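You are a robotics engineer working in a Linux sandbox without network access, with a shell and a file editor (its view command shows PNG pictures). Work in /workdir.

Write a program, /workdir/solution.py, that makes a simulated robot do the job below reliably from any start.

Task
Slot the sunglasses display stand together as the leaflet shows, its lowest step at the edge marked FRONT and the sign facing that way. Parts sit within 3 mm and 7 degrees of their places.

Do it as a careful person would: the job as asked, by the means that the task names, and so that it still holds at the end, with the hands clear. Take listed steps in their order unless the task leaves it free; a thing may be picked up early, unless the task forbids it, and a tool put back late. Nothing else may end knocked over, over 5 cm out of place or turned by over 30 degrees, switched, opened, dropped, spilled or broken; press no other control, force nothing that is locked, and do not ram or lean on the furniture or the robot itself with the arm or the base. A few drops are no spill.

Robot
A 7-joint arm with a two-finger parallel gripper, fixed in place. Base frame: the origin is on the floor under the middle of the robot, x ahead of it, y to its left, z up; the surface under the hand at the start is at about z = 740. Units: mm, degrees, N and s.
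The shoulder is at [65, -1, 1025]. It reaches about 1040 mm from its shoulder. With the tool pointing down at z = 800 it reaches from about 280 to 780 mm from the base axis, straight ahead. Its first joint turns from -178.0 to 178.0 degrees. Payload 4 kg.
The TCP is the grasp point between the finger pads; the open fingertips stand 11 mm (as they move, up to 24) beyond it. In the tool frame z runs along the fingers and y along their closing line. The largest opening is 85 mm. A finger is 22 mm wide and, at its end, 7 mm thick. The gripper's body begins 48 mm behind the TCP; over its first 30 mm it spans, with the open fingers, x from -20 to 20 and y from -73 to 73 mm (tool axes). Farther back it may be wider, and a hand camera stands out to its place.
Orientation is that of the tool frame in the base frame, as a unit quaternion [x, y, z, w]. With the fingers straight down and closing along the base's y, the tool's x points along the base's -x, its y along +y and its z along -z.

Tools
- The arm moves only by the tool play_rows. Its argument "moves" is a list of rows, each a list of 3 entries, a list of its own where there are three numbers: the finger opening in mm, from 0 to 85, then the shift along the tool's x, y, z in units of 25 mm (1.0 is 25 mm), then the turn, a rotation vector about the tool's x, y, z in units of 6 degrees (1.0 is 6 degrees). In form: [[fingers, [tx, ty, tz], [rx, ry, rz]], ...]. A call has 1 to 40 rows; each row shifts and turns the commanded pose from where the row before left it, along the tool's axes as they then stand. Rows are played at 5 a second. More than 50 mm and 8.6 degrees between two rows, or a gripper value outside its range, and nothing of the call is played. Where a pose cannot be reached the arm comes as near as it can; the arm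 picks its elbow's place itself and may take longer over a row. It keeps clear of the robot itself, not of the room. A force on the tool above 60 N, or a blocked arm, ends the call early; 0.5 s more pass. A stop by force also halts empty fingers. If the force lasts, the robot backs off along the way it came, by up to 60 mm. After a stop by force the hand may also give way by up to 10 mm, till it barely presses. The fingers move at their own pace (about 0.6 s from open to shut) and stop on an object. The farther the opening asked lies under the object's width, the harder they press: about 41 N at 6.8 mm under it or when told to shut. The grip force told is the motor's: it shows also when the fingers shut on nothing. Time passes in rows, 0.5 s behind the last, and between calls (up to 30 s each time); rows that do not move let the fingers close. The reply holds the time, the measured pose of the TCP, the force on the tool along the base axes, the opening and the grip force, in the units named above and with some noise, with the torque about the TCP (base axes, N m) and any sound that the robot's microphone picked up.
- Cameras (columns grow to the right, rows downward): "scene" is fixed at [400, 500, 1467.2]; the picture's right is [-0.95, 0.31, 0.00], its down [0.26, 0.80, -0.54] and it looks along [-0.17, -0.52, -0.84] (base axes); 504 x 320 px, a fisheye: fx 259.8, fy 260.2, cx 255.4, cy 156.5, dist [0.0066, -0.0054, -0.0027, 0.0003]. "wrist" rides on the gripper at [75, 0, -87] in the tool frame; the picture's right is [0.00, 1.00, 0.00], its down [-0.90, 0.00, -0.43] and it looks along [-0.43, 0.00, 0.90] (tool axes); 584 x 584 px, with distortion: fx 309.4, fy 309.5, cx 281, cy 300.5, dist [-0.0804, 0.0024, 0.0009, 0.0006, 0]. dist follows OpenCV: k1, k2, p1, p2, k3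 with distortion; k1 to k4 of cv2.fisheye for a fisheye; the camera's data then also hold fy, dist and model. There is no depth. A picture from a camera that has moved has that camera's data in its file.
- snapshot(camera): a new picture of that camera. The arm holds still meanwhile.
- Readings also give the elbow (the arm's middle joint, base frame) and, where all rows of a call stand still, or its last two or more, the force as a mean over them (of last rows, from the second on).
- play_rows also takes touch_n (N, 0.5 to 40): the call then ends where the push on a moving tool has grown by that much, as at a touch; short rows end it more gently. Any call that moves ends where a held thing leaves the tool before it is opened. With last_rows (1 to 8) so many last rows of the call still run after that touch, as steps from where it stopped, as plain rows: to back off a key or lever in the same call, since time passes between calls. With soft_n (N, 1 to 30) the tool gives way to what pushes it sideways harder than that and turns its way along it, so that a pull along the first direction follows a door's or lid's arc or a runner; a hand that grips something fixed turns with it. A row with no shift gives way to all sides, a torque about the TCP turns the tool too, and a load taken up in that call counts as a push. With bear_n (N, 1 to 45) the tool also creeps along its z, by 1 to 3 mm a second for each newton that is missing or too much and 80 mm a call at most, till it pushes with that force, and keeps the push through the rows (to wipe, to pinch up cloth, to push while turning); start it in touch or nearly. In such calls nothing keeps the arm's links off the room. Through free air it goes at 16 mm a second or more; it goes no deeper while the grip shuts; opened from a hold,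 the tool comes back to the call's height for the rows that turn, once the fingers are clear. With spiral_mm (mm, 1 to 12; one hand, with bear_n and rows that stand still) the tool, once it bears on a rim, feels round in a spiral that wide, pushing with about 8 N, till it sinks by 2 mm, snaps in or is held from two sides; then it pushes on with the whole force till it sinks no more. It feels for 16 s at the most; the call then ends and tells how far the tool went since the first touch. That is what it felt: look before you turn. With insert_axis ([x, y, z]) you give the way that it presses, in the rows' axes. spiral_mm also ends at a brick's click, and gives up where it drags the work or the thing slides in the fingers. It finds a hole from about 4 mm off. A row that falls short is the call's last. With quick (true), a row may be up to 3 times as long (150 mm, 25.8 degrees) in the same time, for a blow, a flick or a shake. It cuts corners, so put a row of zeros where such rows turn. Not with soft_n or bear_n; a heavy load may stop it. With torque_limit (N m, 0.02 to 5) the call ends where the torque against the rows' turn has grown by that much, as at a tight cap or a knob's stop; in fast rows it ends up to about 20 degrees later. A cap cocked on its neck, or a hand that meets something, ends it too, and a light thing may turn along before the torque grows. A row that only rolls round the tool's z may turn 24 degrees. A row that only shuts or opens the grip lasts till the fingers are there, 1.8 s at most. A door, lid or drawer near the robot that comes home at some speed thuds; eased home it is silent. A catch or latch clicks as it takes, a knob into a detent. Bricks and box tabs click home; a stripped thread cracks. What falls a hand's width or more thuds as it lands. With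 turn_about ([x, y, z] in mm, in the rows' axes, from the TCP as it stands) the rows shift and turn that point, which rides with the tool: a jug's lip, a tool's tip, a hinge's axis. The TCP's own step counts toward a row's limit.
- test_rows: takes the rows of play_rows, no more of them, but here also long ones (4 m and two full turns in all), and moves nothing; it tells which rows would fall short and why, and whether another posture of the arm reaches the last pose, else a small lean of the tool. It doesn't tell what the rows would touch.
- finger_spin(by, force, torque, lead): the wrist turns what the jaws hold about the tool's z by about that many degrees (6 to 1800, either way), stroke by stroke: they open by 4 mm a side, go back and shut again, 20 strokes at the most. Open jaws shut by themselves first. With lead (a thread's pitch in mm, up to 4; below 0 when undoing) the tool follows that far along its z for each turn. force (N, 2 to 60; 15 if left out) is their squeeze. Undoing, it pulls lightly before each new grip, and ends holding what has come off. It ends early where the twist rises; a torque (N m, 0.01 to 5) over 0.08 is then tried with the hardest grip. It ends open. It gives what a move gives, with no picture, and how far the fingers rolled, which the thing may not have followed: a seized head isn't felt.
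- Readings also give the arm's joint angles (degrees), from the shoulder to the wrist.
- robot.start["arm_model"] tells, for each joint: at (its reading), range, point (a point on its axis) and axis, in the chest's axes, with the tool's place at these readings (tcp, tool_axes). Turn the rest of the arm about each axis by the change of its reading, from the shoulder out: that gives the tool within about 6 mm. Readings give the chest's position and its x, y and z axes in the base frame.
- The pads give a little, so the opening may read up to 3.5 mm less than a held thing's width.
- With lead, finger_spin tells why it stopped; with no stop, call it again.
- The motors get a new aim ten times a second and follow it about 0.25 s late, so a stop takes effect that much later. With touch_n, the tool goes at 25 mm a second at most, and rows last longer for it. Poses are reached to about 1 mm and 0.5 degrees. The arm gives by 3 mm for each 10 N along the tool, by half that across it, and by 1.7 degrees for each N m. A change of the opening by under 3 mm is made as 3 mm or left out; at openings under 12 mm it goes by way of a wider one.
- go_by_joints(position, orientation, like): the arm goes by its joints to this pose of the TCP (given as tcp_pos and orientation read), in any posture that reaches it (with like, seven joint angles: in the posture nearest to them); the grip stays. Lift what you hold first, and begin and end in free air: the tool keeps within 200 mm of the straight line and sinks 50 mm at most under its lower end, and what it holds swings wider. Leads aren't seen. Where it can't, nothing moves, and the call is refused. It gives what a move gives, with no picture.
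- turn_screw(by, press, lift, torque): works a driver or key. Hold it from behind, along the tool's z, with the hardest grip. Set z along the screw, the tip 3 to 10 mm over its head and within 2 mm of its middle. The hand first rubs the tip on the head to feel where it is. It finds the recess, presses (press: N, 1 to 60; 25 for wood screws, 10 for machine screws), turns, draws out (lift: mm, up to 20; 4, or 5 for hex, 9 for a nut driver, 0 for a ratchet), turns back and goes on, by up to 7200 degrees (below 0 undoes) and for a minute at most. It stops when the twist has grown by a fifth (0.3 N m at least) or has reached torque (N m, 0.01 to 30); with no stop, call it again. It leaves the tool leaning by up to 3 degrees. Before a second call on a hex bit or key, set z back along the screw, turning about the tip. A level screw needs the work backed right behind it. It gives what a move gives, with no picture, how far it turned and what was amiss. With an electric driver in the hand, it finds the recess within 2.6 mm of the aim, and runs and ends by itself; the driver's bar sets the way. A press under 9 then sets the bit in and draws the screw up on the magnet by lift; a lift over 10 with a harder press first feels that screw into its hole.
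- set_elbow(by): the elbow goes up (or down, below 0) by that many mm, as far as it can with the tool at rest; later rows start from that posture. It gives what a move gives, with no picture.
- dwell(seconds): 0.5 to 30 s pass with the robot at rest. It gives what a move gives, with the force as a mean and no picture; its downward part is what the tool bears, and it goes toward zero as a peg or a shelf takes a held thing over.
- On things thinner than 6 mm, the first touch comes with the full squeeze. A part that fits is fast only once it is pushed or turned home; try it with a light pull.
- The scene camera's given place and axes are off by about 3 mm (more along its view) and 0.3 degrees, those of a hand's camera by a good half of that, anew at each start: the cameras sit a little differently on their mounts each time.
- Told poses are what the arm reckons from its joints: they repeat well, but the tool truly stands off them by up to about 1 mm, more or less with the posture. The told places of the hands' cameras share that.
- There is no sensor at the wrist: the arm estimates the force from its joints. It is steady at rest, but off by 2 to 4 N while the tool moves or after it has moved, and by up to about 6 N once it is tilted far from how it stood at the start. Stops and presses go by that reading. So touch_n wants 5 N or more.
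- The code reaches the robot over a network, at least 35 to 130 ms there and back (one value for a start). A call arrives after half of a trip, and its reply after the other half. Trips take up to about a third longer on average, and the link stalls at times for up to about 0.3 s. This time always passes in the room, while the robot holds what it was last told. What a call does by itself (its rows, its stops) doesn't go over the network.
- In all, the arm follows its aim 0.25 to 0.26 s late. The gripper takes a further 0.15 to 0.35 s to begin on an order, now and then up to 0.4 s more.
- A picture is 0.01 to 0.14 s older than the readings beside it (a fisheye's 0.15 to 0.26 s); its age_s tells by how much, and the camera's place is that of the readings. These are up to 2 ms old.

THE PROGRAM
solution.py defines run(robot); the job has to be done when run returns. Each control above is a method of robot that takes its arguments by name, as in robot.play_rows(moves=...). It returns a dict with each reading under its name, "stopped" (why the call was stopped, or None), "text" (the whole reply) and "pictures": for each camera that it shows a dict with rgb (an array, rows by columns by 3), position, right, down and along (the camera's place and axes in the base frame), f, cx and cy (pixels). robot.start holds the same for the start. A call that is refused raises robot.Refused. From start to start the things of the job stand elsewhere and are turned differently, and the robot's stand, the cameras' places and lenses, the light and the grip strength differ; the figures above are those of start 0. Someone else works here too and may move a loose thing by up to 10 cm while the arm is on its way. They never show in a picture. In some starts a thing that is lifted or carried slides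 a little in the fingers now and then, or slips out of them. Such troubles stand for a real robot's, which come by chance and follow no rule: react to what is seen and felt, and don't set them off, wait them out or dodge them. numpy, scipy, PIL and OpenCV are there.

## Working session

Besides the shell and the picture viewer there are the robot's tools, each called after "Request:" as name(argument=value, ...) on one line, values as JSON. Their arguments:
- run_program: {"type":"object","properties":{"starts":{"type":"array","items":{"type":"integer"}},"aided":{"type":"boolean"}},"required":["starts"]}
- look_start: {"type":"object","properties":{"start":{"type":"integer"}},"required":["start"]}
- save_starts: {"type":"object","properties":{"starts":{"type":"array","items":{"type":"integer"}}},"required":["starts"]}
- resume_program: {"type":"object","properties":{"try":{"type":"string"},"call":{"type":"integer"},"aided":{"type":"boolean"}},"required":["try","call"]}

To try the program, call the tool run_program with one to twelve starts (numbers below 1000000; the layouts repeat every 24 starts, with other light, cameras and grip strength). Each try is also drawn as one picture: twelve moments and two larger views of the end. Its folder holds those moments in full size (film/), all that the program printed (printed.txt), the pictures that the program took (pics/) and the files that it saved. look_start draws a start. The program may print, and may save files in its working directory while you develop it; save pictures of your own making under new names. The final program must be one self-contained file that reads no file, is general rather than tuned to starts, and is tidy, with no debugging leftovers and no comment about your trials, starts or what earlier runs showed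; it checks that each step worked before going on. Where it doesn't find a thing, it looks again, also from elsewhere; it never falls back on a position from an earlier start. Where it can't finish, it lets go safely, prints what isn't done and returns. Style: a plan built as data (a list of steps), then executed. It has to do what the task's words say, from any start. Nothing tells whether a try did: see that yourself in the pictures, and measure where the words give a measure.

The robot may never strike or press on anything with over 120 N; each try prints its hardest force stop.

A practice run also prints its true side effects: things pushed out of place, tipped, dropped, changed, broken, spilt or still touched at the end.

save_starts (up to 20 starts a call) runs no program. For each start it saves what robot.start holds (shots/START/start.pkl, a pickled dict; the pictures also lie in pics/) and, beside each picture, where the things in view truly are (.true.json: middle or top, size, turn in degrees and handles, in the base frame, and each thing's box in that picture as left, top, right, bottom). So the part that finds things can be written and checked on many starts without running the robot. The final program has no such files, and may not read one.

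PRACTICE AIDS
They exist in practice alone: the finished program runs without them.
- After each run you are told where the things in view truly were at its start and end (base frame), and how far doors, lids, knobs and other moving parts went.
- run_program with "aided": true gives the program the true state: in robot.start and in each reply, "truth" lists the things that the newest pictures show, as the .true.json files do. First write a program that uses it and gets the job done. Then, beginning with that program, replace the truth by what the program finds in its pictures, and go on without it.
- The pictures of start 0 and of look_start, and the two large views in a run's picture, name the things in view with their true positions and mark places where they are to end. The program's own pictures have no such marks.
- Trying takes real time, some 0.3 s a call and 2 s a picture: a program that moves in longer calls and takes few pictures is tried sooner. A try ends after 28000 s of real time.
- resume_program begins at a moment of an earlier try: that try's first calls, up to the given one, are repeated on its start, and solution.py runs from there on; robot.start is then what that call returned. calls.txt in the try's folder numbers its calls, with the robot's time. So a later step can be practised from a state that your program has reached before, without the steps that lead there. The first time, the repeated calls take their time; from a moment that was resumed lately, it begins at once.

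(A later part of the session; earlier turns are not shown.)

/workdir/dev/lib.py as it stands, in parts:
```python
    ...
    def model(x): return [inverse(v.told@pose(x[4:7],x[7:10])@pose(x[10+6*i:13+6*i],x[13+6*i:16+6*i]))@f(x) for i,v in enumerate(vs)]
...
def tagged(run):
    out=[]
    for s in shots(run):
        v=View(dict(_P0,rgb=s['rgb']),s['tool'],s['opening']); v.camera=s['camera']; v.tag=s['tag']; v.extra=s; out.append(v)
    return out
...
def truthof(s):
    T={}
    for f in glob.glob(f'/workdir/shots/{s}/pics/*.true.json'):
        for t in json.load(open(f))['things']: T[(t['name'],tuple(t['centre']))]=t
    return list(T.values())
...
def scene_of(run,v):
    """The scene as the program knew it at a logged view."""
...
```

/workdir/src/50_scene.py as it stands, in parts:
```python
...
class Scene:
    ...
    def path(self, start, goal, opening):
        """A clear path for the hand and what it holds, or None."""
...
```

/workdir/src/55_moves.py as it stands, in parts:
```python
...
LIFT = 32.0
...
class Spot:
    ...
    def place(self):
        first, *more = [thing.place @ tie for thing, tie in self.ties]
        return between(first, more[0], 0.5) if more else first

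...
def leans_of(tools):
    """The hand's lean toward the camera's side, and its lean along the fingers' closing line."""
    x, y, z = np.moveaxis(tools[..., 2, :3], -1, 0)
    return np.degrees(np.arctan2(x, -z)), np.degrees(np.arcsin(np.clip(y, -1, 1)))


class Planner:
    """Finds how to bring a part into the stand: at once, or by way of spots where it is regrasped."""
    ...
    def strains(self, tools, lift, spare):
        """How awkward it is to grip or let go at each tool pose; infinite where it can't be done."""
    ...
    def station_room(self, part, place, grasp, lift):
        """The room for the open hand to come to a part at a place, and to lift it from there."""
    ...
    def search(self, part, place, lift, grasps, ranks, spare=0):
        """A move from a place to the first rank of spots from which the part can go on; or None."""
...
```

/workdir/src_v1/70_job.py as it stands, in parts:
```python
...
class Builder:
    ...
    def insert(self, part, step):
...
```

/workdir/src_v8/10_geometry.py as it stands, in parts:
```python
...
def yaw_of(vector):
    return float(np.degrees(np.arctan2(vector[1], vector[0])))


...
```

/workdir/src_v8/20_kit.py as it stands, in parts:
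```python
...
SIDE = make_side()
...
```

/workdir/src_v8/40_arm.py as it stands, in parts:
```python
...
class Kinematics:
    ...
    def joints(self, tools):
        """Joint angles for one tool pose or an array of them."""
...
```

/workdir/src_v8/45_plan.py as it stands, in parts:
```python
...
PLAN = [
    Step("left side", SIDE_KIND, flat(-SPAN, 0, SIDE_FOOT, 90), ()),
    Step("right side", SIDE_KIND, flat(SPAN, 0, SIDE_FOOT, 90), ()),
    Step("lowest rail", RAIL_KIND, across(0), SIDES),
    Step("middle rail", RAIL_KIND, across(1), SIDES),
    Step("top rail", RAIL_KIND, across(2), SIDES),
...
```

```bash
cd /workdir/dev; cat > f3.py <<'E'
from lib import *
run='043_start250'; vs=tagged(run)
sc=scene_of(run,vs[28]); part=[p for p in sc.loose if p.shape is SIDE and not p.stands][0]
pl=Planner(sc); G=part.kind.grasps
ranks=pl.ranks(part,PLAN[0])
for sp in ranks[1]():
    print(round(yaw_of(sp.place[:,0])),[bool(pl.search(part,sp.place,LIFT*Z,G,ranks[:1],s)) for s in (0,3)])
    for g in G[:58]:
        a=pl.strains((sp.place@g.hand)[None],LIFT*Z,0)[0]; st=ranks[0]()[0]; b=pl.strains((st.place@g.hand)[None],st.rise,0)[0]
        if b<99: print('   ',np.round(leans_of(sp.place@g.hand)),'%.0f %.0f'%(a,b),sc.model.joints(sp.place@g.hand).round(),sc.model.joints(st.place@g.hand).round(),pl.station_room(part,sp.place,g,LIFT*Z))
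E
python3 f3.py; ls ../shots | wc -l; python3 - <<'E'
import sys; sys.path.insert(0,'/workdir/dev')
from lib import *
for s in range(24):
    try: T=truthof(s); print(s,[(t['name'][:5],t['centre'][:2],t['yaw']) for t in T if 'board' in t['name'] or 'base' in t['name'] or 'leaf' in t['name']])
    except Exception as e: print(s,e)
E
```

```text
-67 [True, True]
    [-45.   0.] 12 12 [93. 52. -0. 66. 53. 57. 81.] [ 41.  59.   0.  52. -46.  78. -72.] 7.0
    [-40.   0.] 9 9 [91. 52. -0. 63. 45. 58. 89.] [ 42.  58.   0.  52. -41.  77. -75.] 7.0
    [-35.   0.] 7 7 [90. 52.  0. 59. 38. 59. 96.] [ 44.  57.   0.  51. -36.  76. -79.] 7.0
    [-30.   0.] 5 5 [ 88.  53.   0.  55.  31.  62. 103.] [ 46.  56.   0.  50. -31.  76. -83.] 7.0
    [-25.   0.] 4 4 [ 86.  54.   0.  50.  24.  66. 109.] [ 48.  56.   0.  48. -26.  76. -87.] 7.0
    [-20.   0.] 3 3 [ 84.  56.   0.  45.  18.  71. 114.] [ 51.  55.   0.  46. -20.  77. -91.] 7.0
    [-15.   0.] 2 2 [ 82.  58.   0.  38.  13.  76. 119.] [ 53.  56.   0.  44. -15.  78. -95.] 7.0
    [-10.   0.] 2 1 [ 80.  61.   0.  30.   8.  83. 122.] [ 55.  56.   0.  42. -10.  80. -99.] 7.0
    [-5.  0.] inf 3 [ 75.  75.   0.   0.  -4. 108. -53.] [62. 61.  0. 32.  5. 89. 73.] 0.0
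    [-5.  0.] inf 0 [ 78.  67.   0.  18.   4.  93. 125.] [  57.   57.    0.   39.   -5.   83. -102.] -1.0
    [0. 0.] inf 0 [ 76.  74.   0.   0.   0. 106. -53.] [60. 59.  0. 36.  0. 86. 75.] 0.0
    [0. 0.] inf 0 [ 76.  74.   0.   0.  -0. 106. 127.] [  60.   59.    0.   36.   -0.   86. -105.] 0.0
    [5. 0.] inf 0 [ 78.  67.   0.  18.   4.  93. -55.] [57. 57.  0. 39. -5. 83. 78.] -1.0
    [5. 0.] inf 3 [ 75.  75.   0.   0.  -4. 108. 127.] [  62.   61.    0.   32.    5.   89. -107.] 0.0
    [10.  0.] 2 0 [ 80.  61.   0.  30.   8.  83. -58.] [ 55.  56.   0.  42. -10.  80.  81.] 7.0
    [15.  0.] 1 1 [ 82.  58.   0.  38.  13.  76. -61.] [ 53.  56.   0.  44. -15.  78.  85.] 7.0
    [20.  0.] 1 1 [ 84.  56.   0.  45.  18.  71. -66.] [ 51.  55.   0.  46. -20.  77.  89.] 7.0
    [25.  0.] 2 2 [ 86.  54.   0.  50.  24.  66. -71.] [ 48.  56.   0.  48. -26.  76.  93.] 7.0
    [30.  0.] 4 4 [ 88.  53.   0.  55.  31.  62. -77.] [ 46.  56.   0.  50. -31.  76.  97.] 7.0
    [35.  0.] 5 5 [ 90.  52.   0.  59.  38.  59. -84.] [ 44.  57.   0.  51. -36.  76. 101.] 7.0
    [40.  0.] 7 7 [ 91.  52.  -0.  63.  45.  58. -91.] [ 42.  58.   0.  52. -41.  77. 105.] 7.0
    [45.  0.] 9 9 [ 93.  52.  -0.  66.  53.  57. -99.] [ 41.  59.   0.  52. -46.  78. 108.] 7.0
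    [50.  0.] 11 11 [  95.   53.   -0.   69.   60.   57. -106.] [ 39.  61.   0.  53. -51.  79. 112.] 7.0
    [55.  0.] 14 14 [  96.   54.   -0.   71.   67.   59. -113.] [ 37.  62.   0.  53. -55.  81. 115.] 7.0
    [60.  0.] 16 16 [  98.   56.   -0.   72.   73.   61. -120.] [ 36.  64.   0.  53. -60.  83. 118.] 7.0
    [65.  0.] 19 19 [  99.   58.   -0.   74.   79.   64. -125.] [ 35.  67.   0.  53. -64.  86. 120.] 0.0
    [70.  0.] 22 22 [ 100.   60.   -0.   74.   84.   67. -130.] [ 34.  69.   0.  52. -68.  88. 123.] 0.0
113 [False, False]
    [-45.   0.] inf 12 [ 70.  84.   0.   0. -39. 124. -62.] [ 41.  59.   0.  52. -46.  78. -72.] 0.0
    [-40.   0.] inf 9 [ 71.  82.   0.   0. -34. 122. -61.] [ 42.  58.   0.  52. -41.  77. -75.] 0.0
    [-35.   0.] inf 7 [ 72.  81.   0.   0. -30. 120. -60.] [ 44.  57.   0.  51. -36.  76. -79.] 0.0
    [-30.   0.] inf 5 [ 73.  80.   0.   0. -26. 117. -59.] [ 46.  56.   0.  50. -31.  76. -83.] 0.0
    [-25.   0.] inf 4 [ 75.  79.   0.   0. -21. 115. -58.] [ 48.  56.   0.  48. -26.  76. -87.] 0.0
    [-20.   0.] inf 3 [ 76.  78.   0.   0. -17. 113. -58.] [ 51.  55.   0.  46. -20.  77. -91.] 0.0
    [-15.   0.] inf 2 [ 77.  78.   0.   0. -13. 111. -58.] [ 53.  56.   0.  44. -15.  78. -95.] 0.0
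    [-10.   0.] inf 1 [ 79.  77.   0.   0.  -9. 108. -58.] [ 55.  56.   0.  42. -10.  80. -99.] 0.0
    [-5.  0.] inf 3 [ 83.  76.   0.   0.   4. 101. 120.] [62. 61.  0. 32.  5. 89. 73.] 0.0
    [-5.  0.] inf 0 [ 80.  77.   0.   0.  -4. 106. -58.] [  57.   57.    0.   39.   -5.   83. -102.] 0.0
    [0. 0.] inf 0 [ 82.  76.   0.   0.  -0. 104. 121.] [60. 59.  0. 36.  0. 86. 75.] 0.0
    [0. 0.] inf 0 [ 82.  76.   0.   0.   0. 104. -59.] [  60.   59.    0.   36.   -0.   86. -105.] 0.0
    [5. 0.] inf 0 [ 80.  77.   0.   0.  -4. 106. 122.] [57. 57.  0. 39. -5. 83. 78.] 0.0
    [5. 0.] inf 3 [ 83.  76.   0.   0.   4. 101. -60.] [  62.   61.    0.   32.    5.   89. -107.] 0.0
    [10.  0.] inf 0 [ 79.  77.   0.   0.  -9. 108. 122.] [ 55.  56.   0.  42. -10.  80.  81.] 0.0
    [15.  0.] inf 1 [ 77.  78.   0.   0. -13. 111. 122.] [ 53.  56.   0.  44. -15.  78.  85.] 0.0
    [20.  0.] inf 1 [ 76.  78.   0.   0. -17. 113. 122.] [ 51.  55.   0.  46. -20.  77.  89.] 0.0
    [25.  0.] inf 2 [ 75.  79.   0.   0. -21. 115. 122.] [ 48.  56.   0.  48. -26.  76.  93.] 0.0
    [30.  0.] inf 4 [ 73.  80.   0.   0. -26. 117. 121.] [ 46.  56.   0.  50. -31.  76.  97.] 0.0
    [35.  0.] inf 5 [ 72.  81.   0.   0. -30. 120. 120.] [ 44.  57.   0.  51. -36.  76. 101.] 0.0
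    [40.  0.] inf 7 [ 71.  82.   0.   0. -34. 122. 119.] [ 42.  58.   0.  52. -41.  77. 105.] 0.0
    [45.  0.] inf 9 [ 70.  84.   0.   0. -39. 124. 118.] [ 41.  59.   0.  52. -46.  78. 108.] 0.0
    [50.  0.] inf 11 [ 70.  85.   0.   0. -43. 126. 117.] [ 39.  61.   0.  53. -51.  79. 112.] 0.0
    [55.  0.] inf 14 [ 69.  86.   0.   0. -48. 127. 116.] [ 37.  62.   0.  53. -55.  81. 115.] 0.0
    [60.  0.] inf 16 [ 68.  88.   0.   0. -52. 129. 114.] [ 36.  64.   0.  53. -60.  83. 118.] 0.0
    [65.  0.] inf 19 [ 68.  89.   0.   0. -57. 131. 112.] [ 35.  67.   0.  53. -64.  86. 120.] 0.0
    [70.  0.] inf 22 [ 67.  90.   0.   0. -62. 132. 110.] [ 34.  69.   0.  52. -68.  88. 123.] 0.0
64
0 [('displ', [335.0, 484.0], -45.0), ('left ', [101.0, 670.0], -26.0)]
1 [('displ', [441.0, 448.0], -45.0), ('right', [627.0, 223.0], -63.0)]
2 [('displ', [335.0, 484.0], -45.0), ('right', [523.0, 248.0], -30.0)]
3 [('displ', [371.0, 519.0], -45.0), ('right', [561.0, 328.0], -49.0)]
4 [('displ', [335.0, 413.0], -45.0), ('left ', [81.0, 673.0], -52.0)]
5 [('displ', [477.0, 413.0], -45.0), ('right', [653.0, 194.0], -45.0), ('displ', [727.0, 583.0], -33.0)]
6 [('left ', [106.0, 666.0], -51.0), ('displ', [406.0, 413.0], -45.0)]
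7 [('displ', [406.0, 342.0], -45.0), ('right', [598.0, 122.0], -50.0), ('displ', [539.0, 624.0], -42.0), ('left ', [200.0, 561.0], -55.0)]
8 [('displ', [477.0, 413.0], -45.0), ('right', [702.0, 173.0], -51.0)]
9 []
10 [('displ', [406.0, 484.0], -45.0), ('right', [622.0, 252.0], -58.0)]
11 [('displ', [406.0, 413.0], -45.0), ('right', [582.0, 201.0], -49.0)]
12 [('displ', [335.0, 484.0], -45.0), ('left ', [63.0, 716.0], -23.0)]
13 [('right', [539.0, 284.0], -51.0)]
14 [('left ', [148.0, 689.0], -29.0), ('displ', [441.0, 448.0], -45.0)]
15 [('left ', [94.0, 693.0], -29.0), ('displ', [335.0, 484.0], -45.0)]
16 [('displ', [406.0, 413.0], -45.0), ('right', [580.0, 187.0], -39.0)]
17 [('left ', [496.0, 463.0], -99.0)]
18 [('right', [563.0, 256.0], -55.0)]
19 [('right', [560.0, 222.0], -41.0), ('displ', [371.0, 448.0], -45.0), ('displ', [596.0, 659.0], -56.0)]
20 [('left ', [209.0, 666.0], -47.0)]
21 [('right', [573.0, -196.0], -90.0), ('displ', [579.0, 105.0], -90.0)]
22 [('displ', [529.0, 55.0], -90.0), ('displ', [837.0, 126.0], -90.0), ('left ', [518.0, 449.0], -77.0), ('right', [492.0, -205.0], -87.0)]
23 [('displ', [441.0, 448.0], -45.0), ('left ', [147.0, 687.0], -24.0)]
```

```bash
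cd /workdir; sed -n 1,52p src/60_survey.py; sed -n 96,124p src/60_survey.py; sed -n 198,497p src/60_survey.py
```

```text
# ---------------------------------------------------------------- looking about

LOOKING_OPENING = 30
REST_AREA = 700.0
# The least and the most that the table may reach from the base: left and front, right and back.
EXTENT_BOUNDS = (((-600, -240), (560, 200)), ((-400, -150), (600, 600)))
FAINT_PLATE, ROUGH_PLATE, EXACT_PLATE = 0.3, 0.9, 1.14
PLATE_LOOKS = 4
# Where to look, from the base: first in any case, and then while something is missing.
SURVEY = (((-330, -20), (0, 20), (310, -30)),
          ((420, 130), (120, 60), (-120, 60), (-440, 130)),
          ((-300, -90), (0, 100), (300, -90)))


Outcome = collections.namedtuple("Outcome", "score place")


def ranked(outcomes):
    return sorted(outcomes, key=lambda outcome: -outcome.score)


def fit(sights, doubt, pivot, search=True):
    """Moves things together onto their edges; sights lists (view, shape, place, other things).

    Gives the move, which is a shift and a turn about the pivot's axes, and the match. A search
    farther afield has to match clearly better than the edges that lie nearest.
    """
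    def move(values):
        return pivot @ pose(values[:3], values[3:]) @ inverse(pivot)

    def model(values):
        moved = move(values)
        return [inverse(view.camera) @ moved @ place for view, _, place, _ in sights]

    shapes = [(view, shape, others) for view, shape, _, others in sights]
    match = align(shapes, model, doubt, False)
    if search and match.score < 1.42:
        farther = align(shapes, model, doubt)
        match = farther if farther.score > match.score + 0.02 else match
    return move(match.values), match


class Surveyor:
    """Takes pictures from where they tell most, and keeps the scene up to date with them."""

    def __init__(self, arm, scene):
        self.arm, self.scene = arm, scene
        self.palette = None
        self.calibrated, self.former = False, None
        self.random = np.random.default_rng(0)

    def travel(self, goal):
        """Up to so many views of a thing, each from a clearly different direction than the others."""
        def suits(eye, likeness, picky):
            direction = unit(eye - thing.middle)
            return (favoured(direction) or not picky) and all(direction @ other < likeness for other in taken)

        taken = []
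        for _ in range(count):
            for likeness, picky in ((0.88, True), (0.88, False), (0.97, False)):
                if view := self.look_at(thing.middle, distance, lambda eye: suits(eye, likeness, picky)):
                    taken.append(unit(view.eye - thing.middle))
                    yield view
                    break

    def hiders(self, view, thing=None):
        """What may stand between the camera and a thing."""
        load = self.scene.load
        hiders = [(shape, place, 0.8) for shape, place in self.scene.others(thing) if len(shape.points)]
        hiders.append((hand_shape(round(view.opening)), view.tool, 2.0))
        return hiders + ([(load.shape, view.tool @ load.hold, 2.0)] if load and load is not thing else [])

    def measure(self, things, views, doubt, search=True, least=0.6):
        """Corrects the places of things that move together, if their edges are found.

        The doubt is along and about level axes, with x along the first thing's length.
        """
        sights = [(view, thing.shape, thing.place, self.hiders(view, thing))
                  for view in views for thing in things]
        pivot = flat(*things[0].middle, yaw_of(things[0].place[:, 0]))
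        move, match = fit(sights, doubt, pivot, search)
        """Looks over the table and finds all the things on it anew."""
        scene, views = self.scene, []
        self.former = scene.loose if scene.loose or scene.built else self.former
        if scene.table_frame is None:
            self.find_table()
        for spots in SURVEY:
            earlier = list(views)
            for spot in spots:
                target = apply(scene.table_frame, (*spot, 0))
                if view := self.look_at(target, 440, lambda eye: all(
                        np.linalg.norm(eye - other.eye) > 130 for other in earlier)):
                    views.append(view)
                    self.find_wall([view])
            self.find_things(views)
            if not self.calibrated:
                self.calibrate()
                for view in views:
                    view.camera = view.told @ self.arm.correction
                self.find_things(views)
            for name, part in reversed(list(scene.built.items())):
                bears = any(name in other.step.onto for other in scene.built.values())
                if not (bears or self.confirm(part, views)):
                    del scene.built[name]
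            for kind in PLATE_KINDS:
                for _ in range(scene.missing(kind)):
                    self.find_strays(kind, views)
            if not any(scene.missing(step.kind) > 0 for step in PLAN):
                return

    def find_things(self, views):
        self.scene.loose = []
        if not self.find_base(views):
            raise Trouble("the base is not in sight")
        self.find_fixtures(views)
        for board, holder in self.scene.holders():
            kind = next(kind for kind in PLATE_KINDS if holder in kind.holders)
            if self.scene.missing(kind) > 0:
                self.spot_in_holder(kind, board.place @ flat(0, holder.y, BOARD_TOP), views)
        for kind in REST_KINDS:
            if self.scene.missing(kind) > 0:
                self.spot_rest(kind, views)

    def find_strays(self, kind, views):
        """Adds plates that are neither in their holders nor in the stand, if a close look bears them out."""
        scene, tried = self.scene, []
        guesses = [part.place for part in self.former or () if part.kind is kind]
        for score, place in self.plate_places(Thing(kind.shape, None, kind), views, guesses):
            part = Thing(kind.shape, place, kind)
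            if (score > FAINT_PLATE and scene.missing(kind) > 0 and len(tried) < 3
                    and part.middle[2] < TABLE_Z + 200 and scene.inset(part.middle) > 0
                    and all(np.linalg.norm(part.middle - point) > 90 for point in tried)):
                tried.append(part.middle)
                scene.loose.append(part)
                if not self.inspect_plate(part):
                    scene.loose.remove(part)

    def calibrate(self):
        """Finds how the camera sits on the hand, and FRONT, from three views of the base."""
        base, views = self.scene.base, []
        bearing = self.arm.model.bearing(base.middle)
        for yaw in bearing + np.array([-85, 0, 85]):
            self.travel(hand_pose(base.middle + 125 * Z - 40 * heading(yaw), yaw))
            views.append(self.arm.look())

        def moved(values):
            return base.place @ pose(values[:3], values[3] * Z)

        def model(values):
            return [inverse(view.told @ pose(values[4:7], values[7:])) @ moved(values) for view in views]

        match = align([(view, BASE, self.hiders(view, base)) for view in views], model,
                      (3, 3, 0.2, 1, 2, 2, 2, 0.2, 0.2, 0.2))
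        if match.share < 0.75:
            raise Trouble("the base is not where it was")
        base.place, self.arm.correction = moved(match.values), pose(match.values[4:7], match.values[7:])
        label = np.array([(x, y, BASE_TOP) for x in range(-34, 35, 2) for y in range(-84, -60, 2)])
        base.place = max((base.place, base.place @ HALF_TURN), key=lambda place: sum(
            self.palette.share(view, apply(place, label), "white") for view in views))
        self.calibrated = True

    # ---- the loose parts

    def spot_in_holder(self, kind, place, views):
        """Adds a plate if the views show it at about this place; faintly will do if it is expected."""
        expected = self.former is None or any(gap(part.place, place)[0] < 12 for part in self.former)
        turns = (pose(), HALF_TURN) if kind is SIDE_KIND else (pose(),)
        parts = [Thing(kind.shape, place @ turn, kind) for turn in turns]
        matches = [self.measure([part], views, (5, 2, 0, 1, 0, 1), least=0.42 if expected else 0.6)
                   for part in parts]
        match, part = max(zip(matches, parts), key=lambda pair: pair[0].share)
        if match.good:
            part.measured = match.share > 0.6 and match.score > 1.0 and kind is not SIGN_KIND
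            self.scene.loose.append(part)

    def worth(self, view, part):
        """How much each pixel speaks for or against a plate there; nothing where it could hide."""
        own = cv2.morphologyEx(self.palette.mask(view, *part.kind.colours), cv2.MORPH_OPEN, np.ones((2, 2)))
        own = cv2.dilate(own, cv2.getStructuringElement(cv2.MORPH_CROSS, (3, 3)))
        ground = self.palette.mask(view, "table", "wood", "brown")
        columns, rows = np.meshgrid(*[np.arange(1.5, size, 4) for size in own.shape[::-1]])
        points = view.on_level(np.c_[columns.ravel(), rows.ravel()], TABLE_Z)
        hiders = [(shape, place, margin + 2.5) for shape, place, margin in self.hiders(view, part)
                  if shape not in TOPS]
        clear = (self.scene.inset(points) > 4) & view.unhidden(points, hiders)
        base = self.scene.base.place
        on_top = view.on_level(view.project(points), TABLE_Z + BASE_TOP)
        clear &= view.unhidden(points, [(BASE, base, 2.0)]) | (
            np.abs(apply(inverse(base), on_top)[:, :2]) < BASE.high[:2] - 4).all(1)
        clear = cv2.resize(clear.reshape(rows.shape).astype(np.float32), own.shape[::-1])
        return cv2.GaussianBlur((own - (1 - own) * (0.3 + 0.7 * ground)) * clear, (0, 0), 1.2)

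    def plate_places(self, plate, views, guesses):
        """Places where a plate would rest on something and suit colours and edges, the best first.

        Each comes with its score: up to 1.5 for the edges and 0.5 for the colour.
        """
        def rated(place):
            plate.place = place
            match = self.measure([plate], views, (2.5, 2.5, 2.5, 3, 1.5, 1.5), least=0)
            face = apply(plate.place, plate.shape.face)
            colour = np.hstack([view.sample(worth, view.project(face)[None], 0)
                                for view, worth in zip(views, worths)])
            colour = colour.sum() / (np.abs(colour).sum() + 30)
            if plate.shape is SIGN and plate.stands:
                # Its shaded face takes on the colour of what it stands on.
                colour = max(colour, 0)
            room = clearance(plate.shape, plate.place, self.scene.others(plate), 7)
            score = (min(match.points / 100, 1) * match.score + 0.5 * colour
                     - 0.08 * max(room - 2, 0) - 0.15 * max(-room - 1.5, 0))
            return Outcome(score, plate.place)

        worths = [self.worth(view, plate) for view in views]
        search = PlateSearch(views, worths, plate.shape, self.scene.levels, self.random)
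        guesses = [Thing(plate.shape, guess) for guess in guesses]
        guesses = [guess.place for guess in guesses] + [
            guess.leaned(angle) for guess in guesses if guess.stands for angle in (0, 3.5, -3.5, 7, -7)]
        before, middle = plate.place, pose(plate.shape.middle)
        outcomes = ranked(map(rated, guesses + search.places(True, 6) + search.places(False, 6)))
        flip = middle @ pose(turn=180 * X) @ inverse(middle)
        outcomes += [rated(place @ flip) for _, place in outcomes[:1]]
        plate.place = before
        return ranked(outcomes)

    def settle_plate(self, plate, views):
        """Places a plate exactly, if the views allow it and tell its top from its foot.

        The fewer views there are, the clearer they have to be.
        """
        margin = 0.04 * (PLATE_LOOKS - len(views))
        (score, place), *more = self.plate_places(plate, views, [plate.place])
        if score > ROUGH_PLATE:
            plate.place = place
        plate.measured = score > EXACT_PLATE + 2 * margin and all(
            other.score < score - margin for other in more if other.place[:3, 2] @ place[:3, 2] < 0)
        if not plate.measured:
            return False
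        self.lay_flat(plate, views)
        if plate.shape is SIGN:
            face = self.printed_face(plate, views)
            plate.place, plate.measured = plate.place @ (HALF_TURN if face > 0 else pose()), face != 0
        return plate.measured

    def lay_flat(self, plate, views):
        """Takes a plate to lie flat on the level under it if that suits the views about as well."""
        def rated(place):
            plate.place = place
            return self.measure([plate], views, (1, 1, 0, 0, 0, 0.7), False).score, plate.place

        up, middle = plate.place[:3, 1] * np.sign(plate.place[2, 1]), plate.middle
        for level in self.scene.levels(middle):
            if abs(middle[2] - level - HALF) < 2.5 and up[2] > 0.985:
                flatten = pose((*middle[:2], level + HALF), np.degrees(np.cross(up, Z))) @ pose(-middle)
                (score, place), (flat_score, flat_place) = map(rated, (plate.place, flatten @ plate.place))
                plate.place = flat_place if flat_score > score - 0.1 else place

    def printed_face(self, sign, views):
        """-1 or 1 for the face, along y, that bears the sign's print; 0 if no view tells."""
        x, z = np.meshgrid(np.arange(-54, 54), np.arange(14, 60))
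        inks = {}
        for view in views:
            facing = unit(view.eye - sign.middle) @ sign.place[:3, 1]
            points = apply(sign.place, np.dstack([x, np.full(x.shape, np.sign(facing) * HALF), z]))
            seen = view.unhidden(points.reshape(-1, 3), self.hiders(view, sign)).reshape(x.shape)
            if abs(facing) > 0.4 and seen.mean() > 0.75:
                shade = cv2.GaussianBlur(view.sample(view.rgb, view.project(points)).mean(-1), (0, 0), 0.7)
                blank = cv2.morphologyEx(shade, cv2.MORPH_CLOSE, np.ones((9, 9)))
                ink = np.percentile((1 - shade / blank)[seen], 88)
                inks[np.sign(facing)] = max(ink, inks.get(np.sign(facing), 0))
        face = max(inks, key=inks.get, default=0)
        return face if inks.get(face, 0) > 0.08 else -face

    def blob(self, view, kind, z):
        """A rest's patch in a view, over the table and not among the prints on leaflet or sign."""
        prints = [(shape, place, 2.0) for shape, place in self.scene.others() if shape in (LEAFLET, SIGN)]

        def allowed(point):
            return self.scene.inset(point) > -20 and view.unhidden(point[None], prints)[0]

        return find_blob(self.palette, view, kind.colours[0], REST_AREA, z, allowed)

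    def rest_places(self, blobs):
        """Places of a rest that suit its patches, the best first: on a free seat, or else on the ground."""
        point = max(blobs, key=lambda blob: blob.area).point
        for seat in self.scene.free_seats():
            if np.linalg.norm(apply(seat, REST.middle) - point) < 20:
                outcomes = ranked(Outcome(outline_score(blobs, REST, seat @ perch), seat @ perch)
                                  for perch in PERCHES)
                if outcomes[0].score > 0.65:
                    return outcomes
        if point[2] > TABLE_Z + 50:
            return []
        blobs = [blob for blob in blobs if np.linalg.norm(blob.point - point) < 50]
        return silhouette_places(blobs, REST, REST_STANCES, self.scene.levels(point))

    def spot_rest(self, kind, views):
        """Adds a rest to the scene, roughly, if the views show it."""
        for z in [apply(seat, REST.middle)[2] for seat in self.scene.free_seats()] + [TABLE_Z + 18]:
            blobs = [blob for view in views if (blob := self.blob(view, kind, z))]
            for _, place in self.rest_places(blobs) if blobs else ():
                return self.scene.loose.append(Thing(REST, place, kind))

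    def inspect(self, part):
        """Finds just how a loose part stands or lies, from close views in different directions."""
        if not (self.inspect_rest if part.shape is REST else self.inspect_plate)(part):
            self.scene.loose.remove(part)
            raise Trouble(f"the {part.kind.name} is not where it was")

    def inspect_plate(self, plate):
        def faces(direction):
            return len(views) % 2 or abs(direction @ plate.place[:3, 1]) > 0.45

        views = []
        for view in self.looks(plate, 280, PLATE_LOOKS, faces):
            views.append(view)
            if len(views) > 1 and self.settle_plate(plate, views):
                return True
        return False

    def inspect_rest(self, rest):
        views, blobs = [], []
        for view in self.looks(rest, 190, 5):
            if blob := self.blob(view, rest.kind, rest.middle[2]):
                if np.linalg.norm(blob.point - rest.middle) > 35:
                    views, blobs, rest.place = [], [], shifted(rest.place, blob.point - rest.middle)
                blobs.append(blob)
            views.append(view)
            if blobs and len(views) + len(blobs) > 3 and self.settle_rest(rest, views, blobs):
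                return True
        return False

    def settle_rest(self, rest, views, blobs):
        """Gives a rest the place that suits its outline and its edges; it may lean on something."""
        guess, outcomes = rest.place, [Outcome(0, rest.place)]
        for (_, place), loose in itertools.product(self.rest_places(blobs)[:6], (False, True)):
            rest.place = place
            doubt = (1.5, 1.5, 2, 5, 5, 4) if loose else (1.2, 1.2, 0.2, 0.2, 0.2, 4)
            share = self.measure([rest], views, doubt, least=0).share
            score = share + 0.5 * outline_score(blobs, REST, rest.place) - 0.08 * loose
            outcomes.append(Outcome(score, rest.place))
        score, place = ranked(outcomes)[0]
        rest.measured = score > 0.93
        rest.place = place if rest.measured else guess
        return rest.measured

    def watch_rests(self, view):
        """Notes any loose rest that the view shows away from where it was."""
        for rest in [part for part in self.scene.loose if part.shape is REST]:
            blob = self.blob(view, rest.kind, rest.middle[2])
            if blob and np.linalg.norm(np.cross(rest.middle - view.eye, view.rays(blob.centre)[0])) > 20:
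                self.scene.loose.remove(rest)
                self.spot_rest(rest.kind, [view])

    # ---- the parts in the stand

    def shows_home(self, part, views):
        """Whether the views show a part of the stand in its place, and the sign facing FRONT."""
        self.measure(self.scene.stand, views, (1, 1, 0, 0, 0, 0.4))
        placed = part.place
        match = self.measure([part], views, (1.2, 1.2, 1, 1.5, 0.7, 0.8))
        home = match.good and match.worst > 0.45 and self.scene.is_home(part.step, part.place)
        home = home and (part.shape is not SIGN or self.printed_face(part, views) < 0)
        part.place = placed
        return home

    def sticks_out(self, rest, view):
        """Whether a view shows a rest's colour well outside the outline that it should have."""
        blob = self.blob(view, rest.kind, rest.middle[2])
        roomy = apply(rest.place, REST.corners + 2 * np.sign(REST.corners - REST.middle))
        return bool(blob) and np.linalg.norm(blob.point - rest.middle) < 25 and blob.beyond(roomy) > 0.075

    def confirm(self, part, views):
        """Whether a part of the stand is in its place; it gets closer looks if the views do not show it."""
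        closer = self.looks(part, 260, 2, lambda direction: direction @ self.scene.base.place[:3, 1] < -0.45)
        for batch in itertools.chain([views], ([view] for view in closer)):
            home = self.shows_home(part, batch)
            if part.shape is REST and any(self.sticks_out(part, view) for view in batch):
                return False
            if home:
                return True
        return False
```

```bash
cd /workdir/dev; grep -v "swing follow\|fit \|text\|went\|grip " ../runs/043_start253/log.txt | awk '$1>640' | sed 's/  */ /g' | cut -c1-210 | grep -v "look#" | head -90
```

```text
 641.3 took True
 645.1 play glide<feel<take 11 z 767.3 aim 767.1 F [1.5, 0.9, -0.6] w 29.1 0.0 []
 648.1 play glide<feel<lift 6 z 799.7 aim 799.1 F [1.1, 0.7, -1.4] w 19.9 39.6 []
 651.6 NO SWING follow [20.6 11. ] [104. 39. -1. 129. 101. 40. 13.] [105. 35. -0. 126. 85. 39. 19.]
 652.7 NO SWING follow [20.4 10.9] [102. 35. -4. 126. 86. 41. 19.] [105. 32. -0. 122. 70. 40. 26.]
 653.8 NO SWING follow [25.5 13.2] [ 98. 32. -8. 121. 72. 44. 25.] [104. 29. -0. 116. 55. 45. 30.]
 656.9 play glide<reach<follow 5 stopped in row 1: the held thing left the tool; the commanded pose is z 946.9 aim 1010.9 F [0.7, 0.2, -0.3] w 0.0 31.2 ['heard: thud']
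 656.9 TROUBLE reach<follow<travel<aim_at a move was stopped in row 1: the held thing left the tool; the commanded pose is now the measured one
 669.2 survey [('base', [335.0, 483.0], -45), ('wall', [754.0, 61.0], -45), ('leaflet', [528.0, 593.0], -29), ('side board', [61.0, 745.0], -40), ('rail board', [538.0, 282.0], -52)] [('sign', [8.0, 686.0, 785.
 669.2 slow survey 7.1
 685.3 NO SWING follow [59. 2.4] [ 94. 23. 0. 124. 34. 27. -88.] [ 102. 29. -0. 122. 41. 26. -100.]
 692.0 settle blue nose rest True [158. 415.1 749.9] up [ 0. 1. -0.]
 692.0 transfer blue nose rest lean [-45. -0.] > [38. 0.] w 22 31 tcp in part [ 0. 17. 30.] lift [ 0. 0. 32.] to table [138. 508. 741.] up [0. 0.1 1. ]
 706.2 took True
 710.0 play glide<feel<take 11 z 767.3 aim 766.9 F [0.1, 0.2, -0.2] w 31.9 0.1 []
 713.0 play glide<feel<lift 6 z 799.8 aim 798.9 F [0.9, 0.4, -1.3] w 22.1 39.7 []
 729.5 hold [-0.52 -0.37 -0.33] [-0.15 0.01 -0.26]
 731.9 play glide<feel<put 4 z 778.0 aim 777.7 F [1.9, 0.4, -0.6] w 22.1 39.8 []
 737.0 play glide<feel<lower 9 stopped in row 6: the force on the tool changed by as much as was aske z 772.4 aim 760.7 F [1.2, 1.4, -0.6] w 22.1 39.7 []
 738.2 play glide<lower<put 3 z 772.4 aim 768.3 F [0.5, -0.4, 6.8] w 22.1 40.0 []
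 739.2 play glide<lower<put 2 z 772.5 aim 771.7 F [1.2, 1.4, 1.6] w 22.1 40.2 []
 739.2 lower True above home -0.2
 744.8 NO SWING follow [14. 12.4] [ 109. 42. 1. 104. 51. 45. -127.] [ 106. 38. -0. 107. 48. 37. -112.]
 745.9 NO SWING follow [9.6 8.2] [ 103. 38. -4. 108. 51. 39. -115.] [103. 35. -0. 109. 42. 33. -98.]
 747.0 NO SWING follow [8.1 6.9] [ 97. 36. -9. 108. 49. 36. -104.] [101. 34. -0. 109. 34. 30. -84.]
 752.8 settle blue nose rest True [136.8 507.6 759.9] up [-0. 0. 1.]
 752.8 transfer blue nose rest lean [0. 0.] > [0. 0.] w 20 30 tcp in part [-0. -0. 46.] lift [ 0. 0. 32.] to stand [358. 506. 857.] up [0. 0. 1.]
 761.0 took True
 764.8 play glide<feel<take 11 z 786.0 aim 786.0 F [0.7, -0.6, 0.9] w 31.1 0.0 []
 768.2 play glide<feel<lift 6 z 817.8 aim 818.0 F [0.0, 0.8, -0.5] w 19.6 40.2 []
 779.2 hold [-0.02 -0.2 -0.68] [ 0.33 0.98 -0.01]
 782.1 play glide<feel<put 4 z 927.6 aim 927.5 F [0.6, 0.5, 0.5] w 19.6 39.3 []
 789.2 play glide<feel<lower 19 stopped in row 16: the force on the tool changed by as much as was ask z 903.6 aim 890.5 F [0.2, 0.2, 0.9] w 19.6 39.6 []
 790.4 play glide<lower<put 3 z 903.5 aim 899.6 F [-0.6, -1.0, 6.3] w 19.6 39.5 []
 791.4 play glide<lower<put 2 z 903.6 aim 902.8 F [0.3, 0.1, 2.6] w 19.6 39.6 []
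 791.4 lower True above home 1.1
 796.0 NOT shown home blue nose rest 0
 802.0 NO SWING follow [15.1 9. ] [ 92. 23. -1. 109. 58. 44. -110.] [ 96. 22. -0. 114. 68. 43. -115.]
 803.1 DONE blue nose rest
 803.1 NO SWING follow [75.7 6.6] [ 96. 22. 0. 114. 67. 42. -114.] [ 104. 25. -0. 113. 68. 43. -117.]
 805.0 NO SWING follow [80.7 7.3] [ 93. 26. -15. 112. 73. 49. -121.] [ 112. 29. -0. 110. 67. 43. -117.]
 806.3 NO SWING follow [104. 9.1] [ 96. 31. -22. 109. 75. 53. -122.] [ 119. 35. -0. 103. 66. 42. -115.]
 809.8 NO SWING follow [90.1 8. ] [ 102. 38. -26. 102. 77. 55. -121.] [ 125. 40. -0. 95. 64. 41. -110.]
 813.1 NO SWING follow [15.3 4.8] [ 108. 44. -27. 94. 79. 56. -116.] [122. 40. -0. 90. 52. 42. -96.]
 816.1 NO SWING follow [15.8 4.7] [ 108. 42. -23. 89. 67. 53. -105.] [119. 40. -0. 84. 40. 44. -84.]
 822.1 plate_places sign 2 [1.43, 1.34, 1.34] [ 10.6 686.4 785.6] [-0. 0.09 1. ]
 822.1 settle sign True [ 10.6 686.4 785.6] up [-0. 0.09 1. ]
 822.1 slow settle_plate 3.0
 822.1 transfer sign lean [6. 5.] > [6. 0.] w 6 18 tcp in part [ 1. -0. 61.] lift [ 0. 22. 32.] to stand [382. 530. 889.] up [0. 0. 1.]
 833.3 took True
 837.1 play glide<feel<take 11 z 812.7 aim 813.4 F [-0.1, 0.0, 0.6] w 18.5 0.1 []
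 839.5 play glide<feel<take 3 z 813.7 aim 813.8 F [-0.4, -0.9, 0.5] w 5.9 38.8 []
 841.6 play glide<feel<lift 7 z 845.0 aim 845.8 F [0.4, -1.2, 0.0] w 5.9 38.1 []
 844.4 play glide<feel<lift 10 z 823.6 aim 813.8 F [-0.9, 4.9, 9.2] w 5.9 38.5 []
 849.5 TROUBLE lift<take<carry<advance the sign is caught on something
 862.8 survey [('base', [335.0, 483.0], -45), ('wall', [754.0, 61.0], -45), ('leaflet', [528.0, 596.0], -29), ('side board', [65.0, 751.0], -41), ('rail board', [538.0, 283.0], -52)] [('sign', [11.0, 694.0, 785
 862.8 slow survey 6.3
 879.4 NO SWING follow [51. 2.9] [ 87. 6. -6. 124. 41. 34. -80.] [101. 11. -0. 123. 50. 35. -94.]
 881.7 NO SWING follow [57.1 3.1] [ 92. 11. -10. 123. 52. 36. -96.] [ 108. 17. -0. 120. 56. 36. -105.]
 885.3 NO SWING follow [67.4 4. ] [ 85. 20. -30. 119. 65. 45. -112.] [ 115. 24. -0. 114. 62. 39. -114.]
 888.4 NO SWING follow [67.3 3.8] [ 90. 29. -35. 114. 74. 53. -122.] [ 120. 32. -0. 107. 65. 42. -118.]
 891.5 NO SWING follow [57.4 3. ] [ 98. 36. -32. 107. 78. 59. -126.] [ 124. 38. -0. 100. 66. 45. -120.]
 902.4 plate_places sign 2 [1.43, 1.43, 1.43] [ 12.4 692.3 785.2] [-0. 0.01 1. ]
 902.4 slow plate_places 3.1
 902.4 settle sign True [ 12.4 692.3 785.2] up [-0. 0.01 1. ]
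 902.4 slow settle_plate 3.2
 902.4 transfer sign lean [-0. -1.] > [0. 0.] w 6 18 tcp in part [ 0. 0. 61.] lift [ 0. 0. 32.] to stand [382. 530. 889.] up [0. 0. 1.]
 911.1 took True
 915.0 play glide<feel<take 11 z 812.8 aim 813.2 F [0.1, 0.4, 0.2] w 17.9 0.0 []
 917.0 play glide<feel<take 1 z 813.3 aim 813.1 F [-0.2, -0.9, 0.4] w 5.9 39.1 []
 918.8 play glide<feel<lift 6 z 844.7 aim 845.1 F [0.4, 0.0, -0.4] w 5.9 38.1 []
 924.7 hold [1.27 0.01 3.34] [0.02 3.23 0.14]
 926.2 hold [ 0.07 -0.22 -0.02] [-0.23 0.12 -0.09]
 929.0 play glide<feel<put 4 z 988.1 aim 988.3 F [0.5, 0.3, -0.4] w 5.9 37.8 []
 932.7 play glide<feel<lower 24 stopped in row 15: the force on the tool changed by as much as was ask z 964.8 aim 941.3 F [-0.2, 0.6, 0.2] w 5.9 38.7 []
 933.9 play glide<lower<put 3 z 964.8 aim 960.8 F [-1.0, 0.1, 5.4] w 5.9 38.5 []
 934.9 play glide<lower<put 2 z 964.8 aim 964.1 F [-0.4, 0.7, 2.3] w 5.9 38.4 []
 934.9 lower True above home 11.5
 939.3 NOT shown home sign 1
 946.0 NOT shown home sign 1
 959.6 NOT shown home sign 1
 959.6 TROUBLE accept<put<carry<advance the sign does not sit in its place
 971.0 plate_places sign 3 [1.2, 1.2, 1.15] [384.7 531.7 928. ] [-0.05 -0.01 1. ]
 971.0 slow plate_places 4.3
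 989.0 plate_places sign 2 [1.14, 1.12, 1.11] [366.2 530.5 791.1] [0. 0.17 0.99]
 989.0 slow plate_places 3.2
 989.0 settle sign False [366.2 530.5 791.1] up [0. 0.17 0.99]
 989.0 slow settle_plate 3.2
 995.1 NOT REACHED follow<travel<look_at [3.3 0.4] [433.3 496.8 971. ] [436.25 495.25 970.83] [54.8 51.1 3.5 40.6 -1.1 92.1 25.8] [53.66 51.41 0. 40. 1.8 92.54 24.49] chest axes: [[1.0, 0.0, 0.0003], [0.0, 1.0,
 995.1 unwinding [55. 51. 4. 41. -1. 92. 26.]
```

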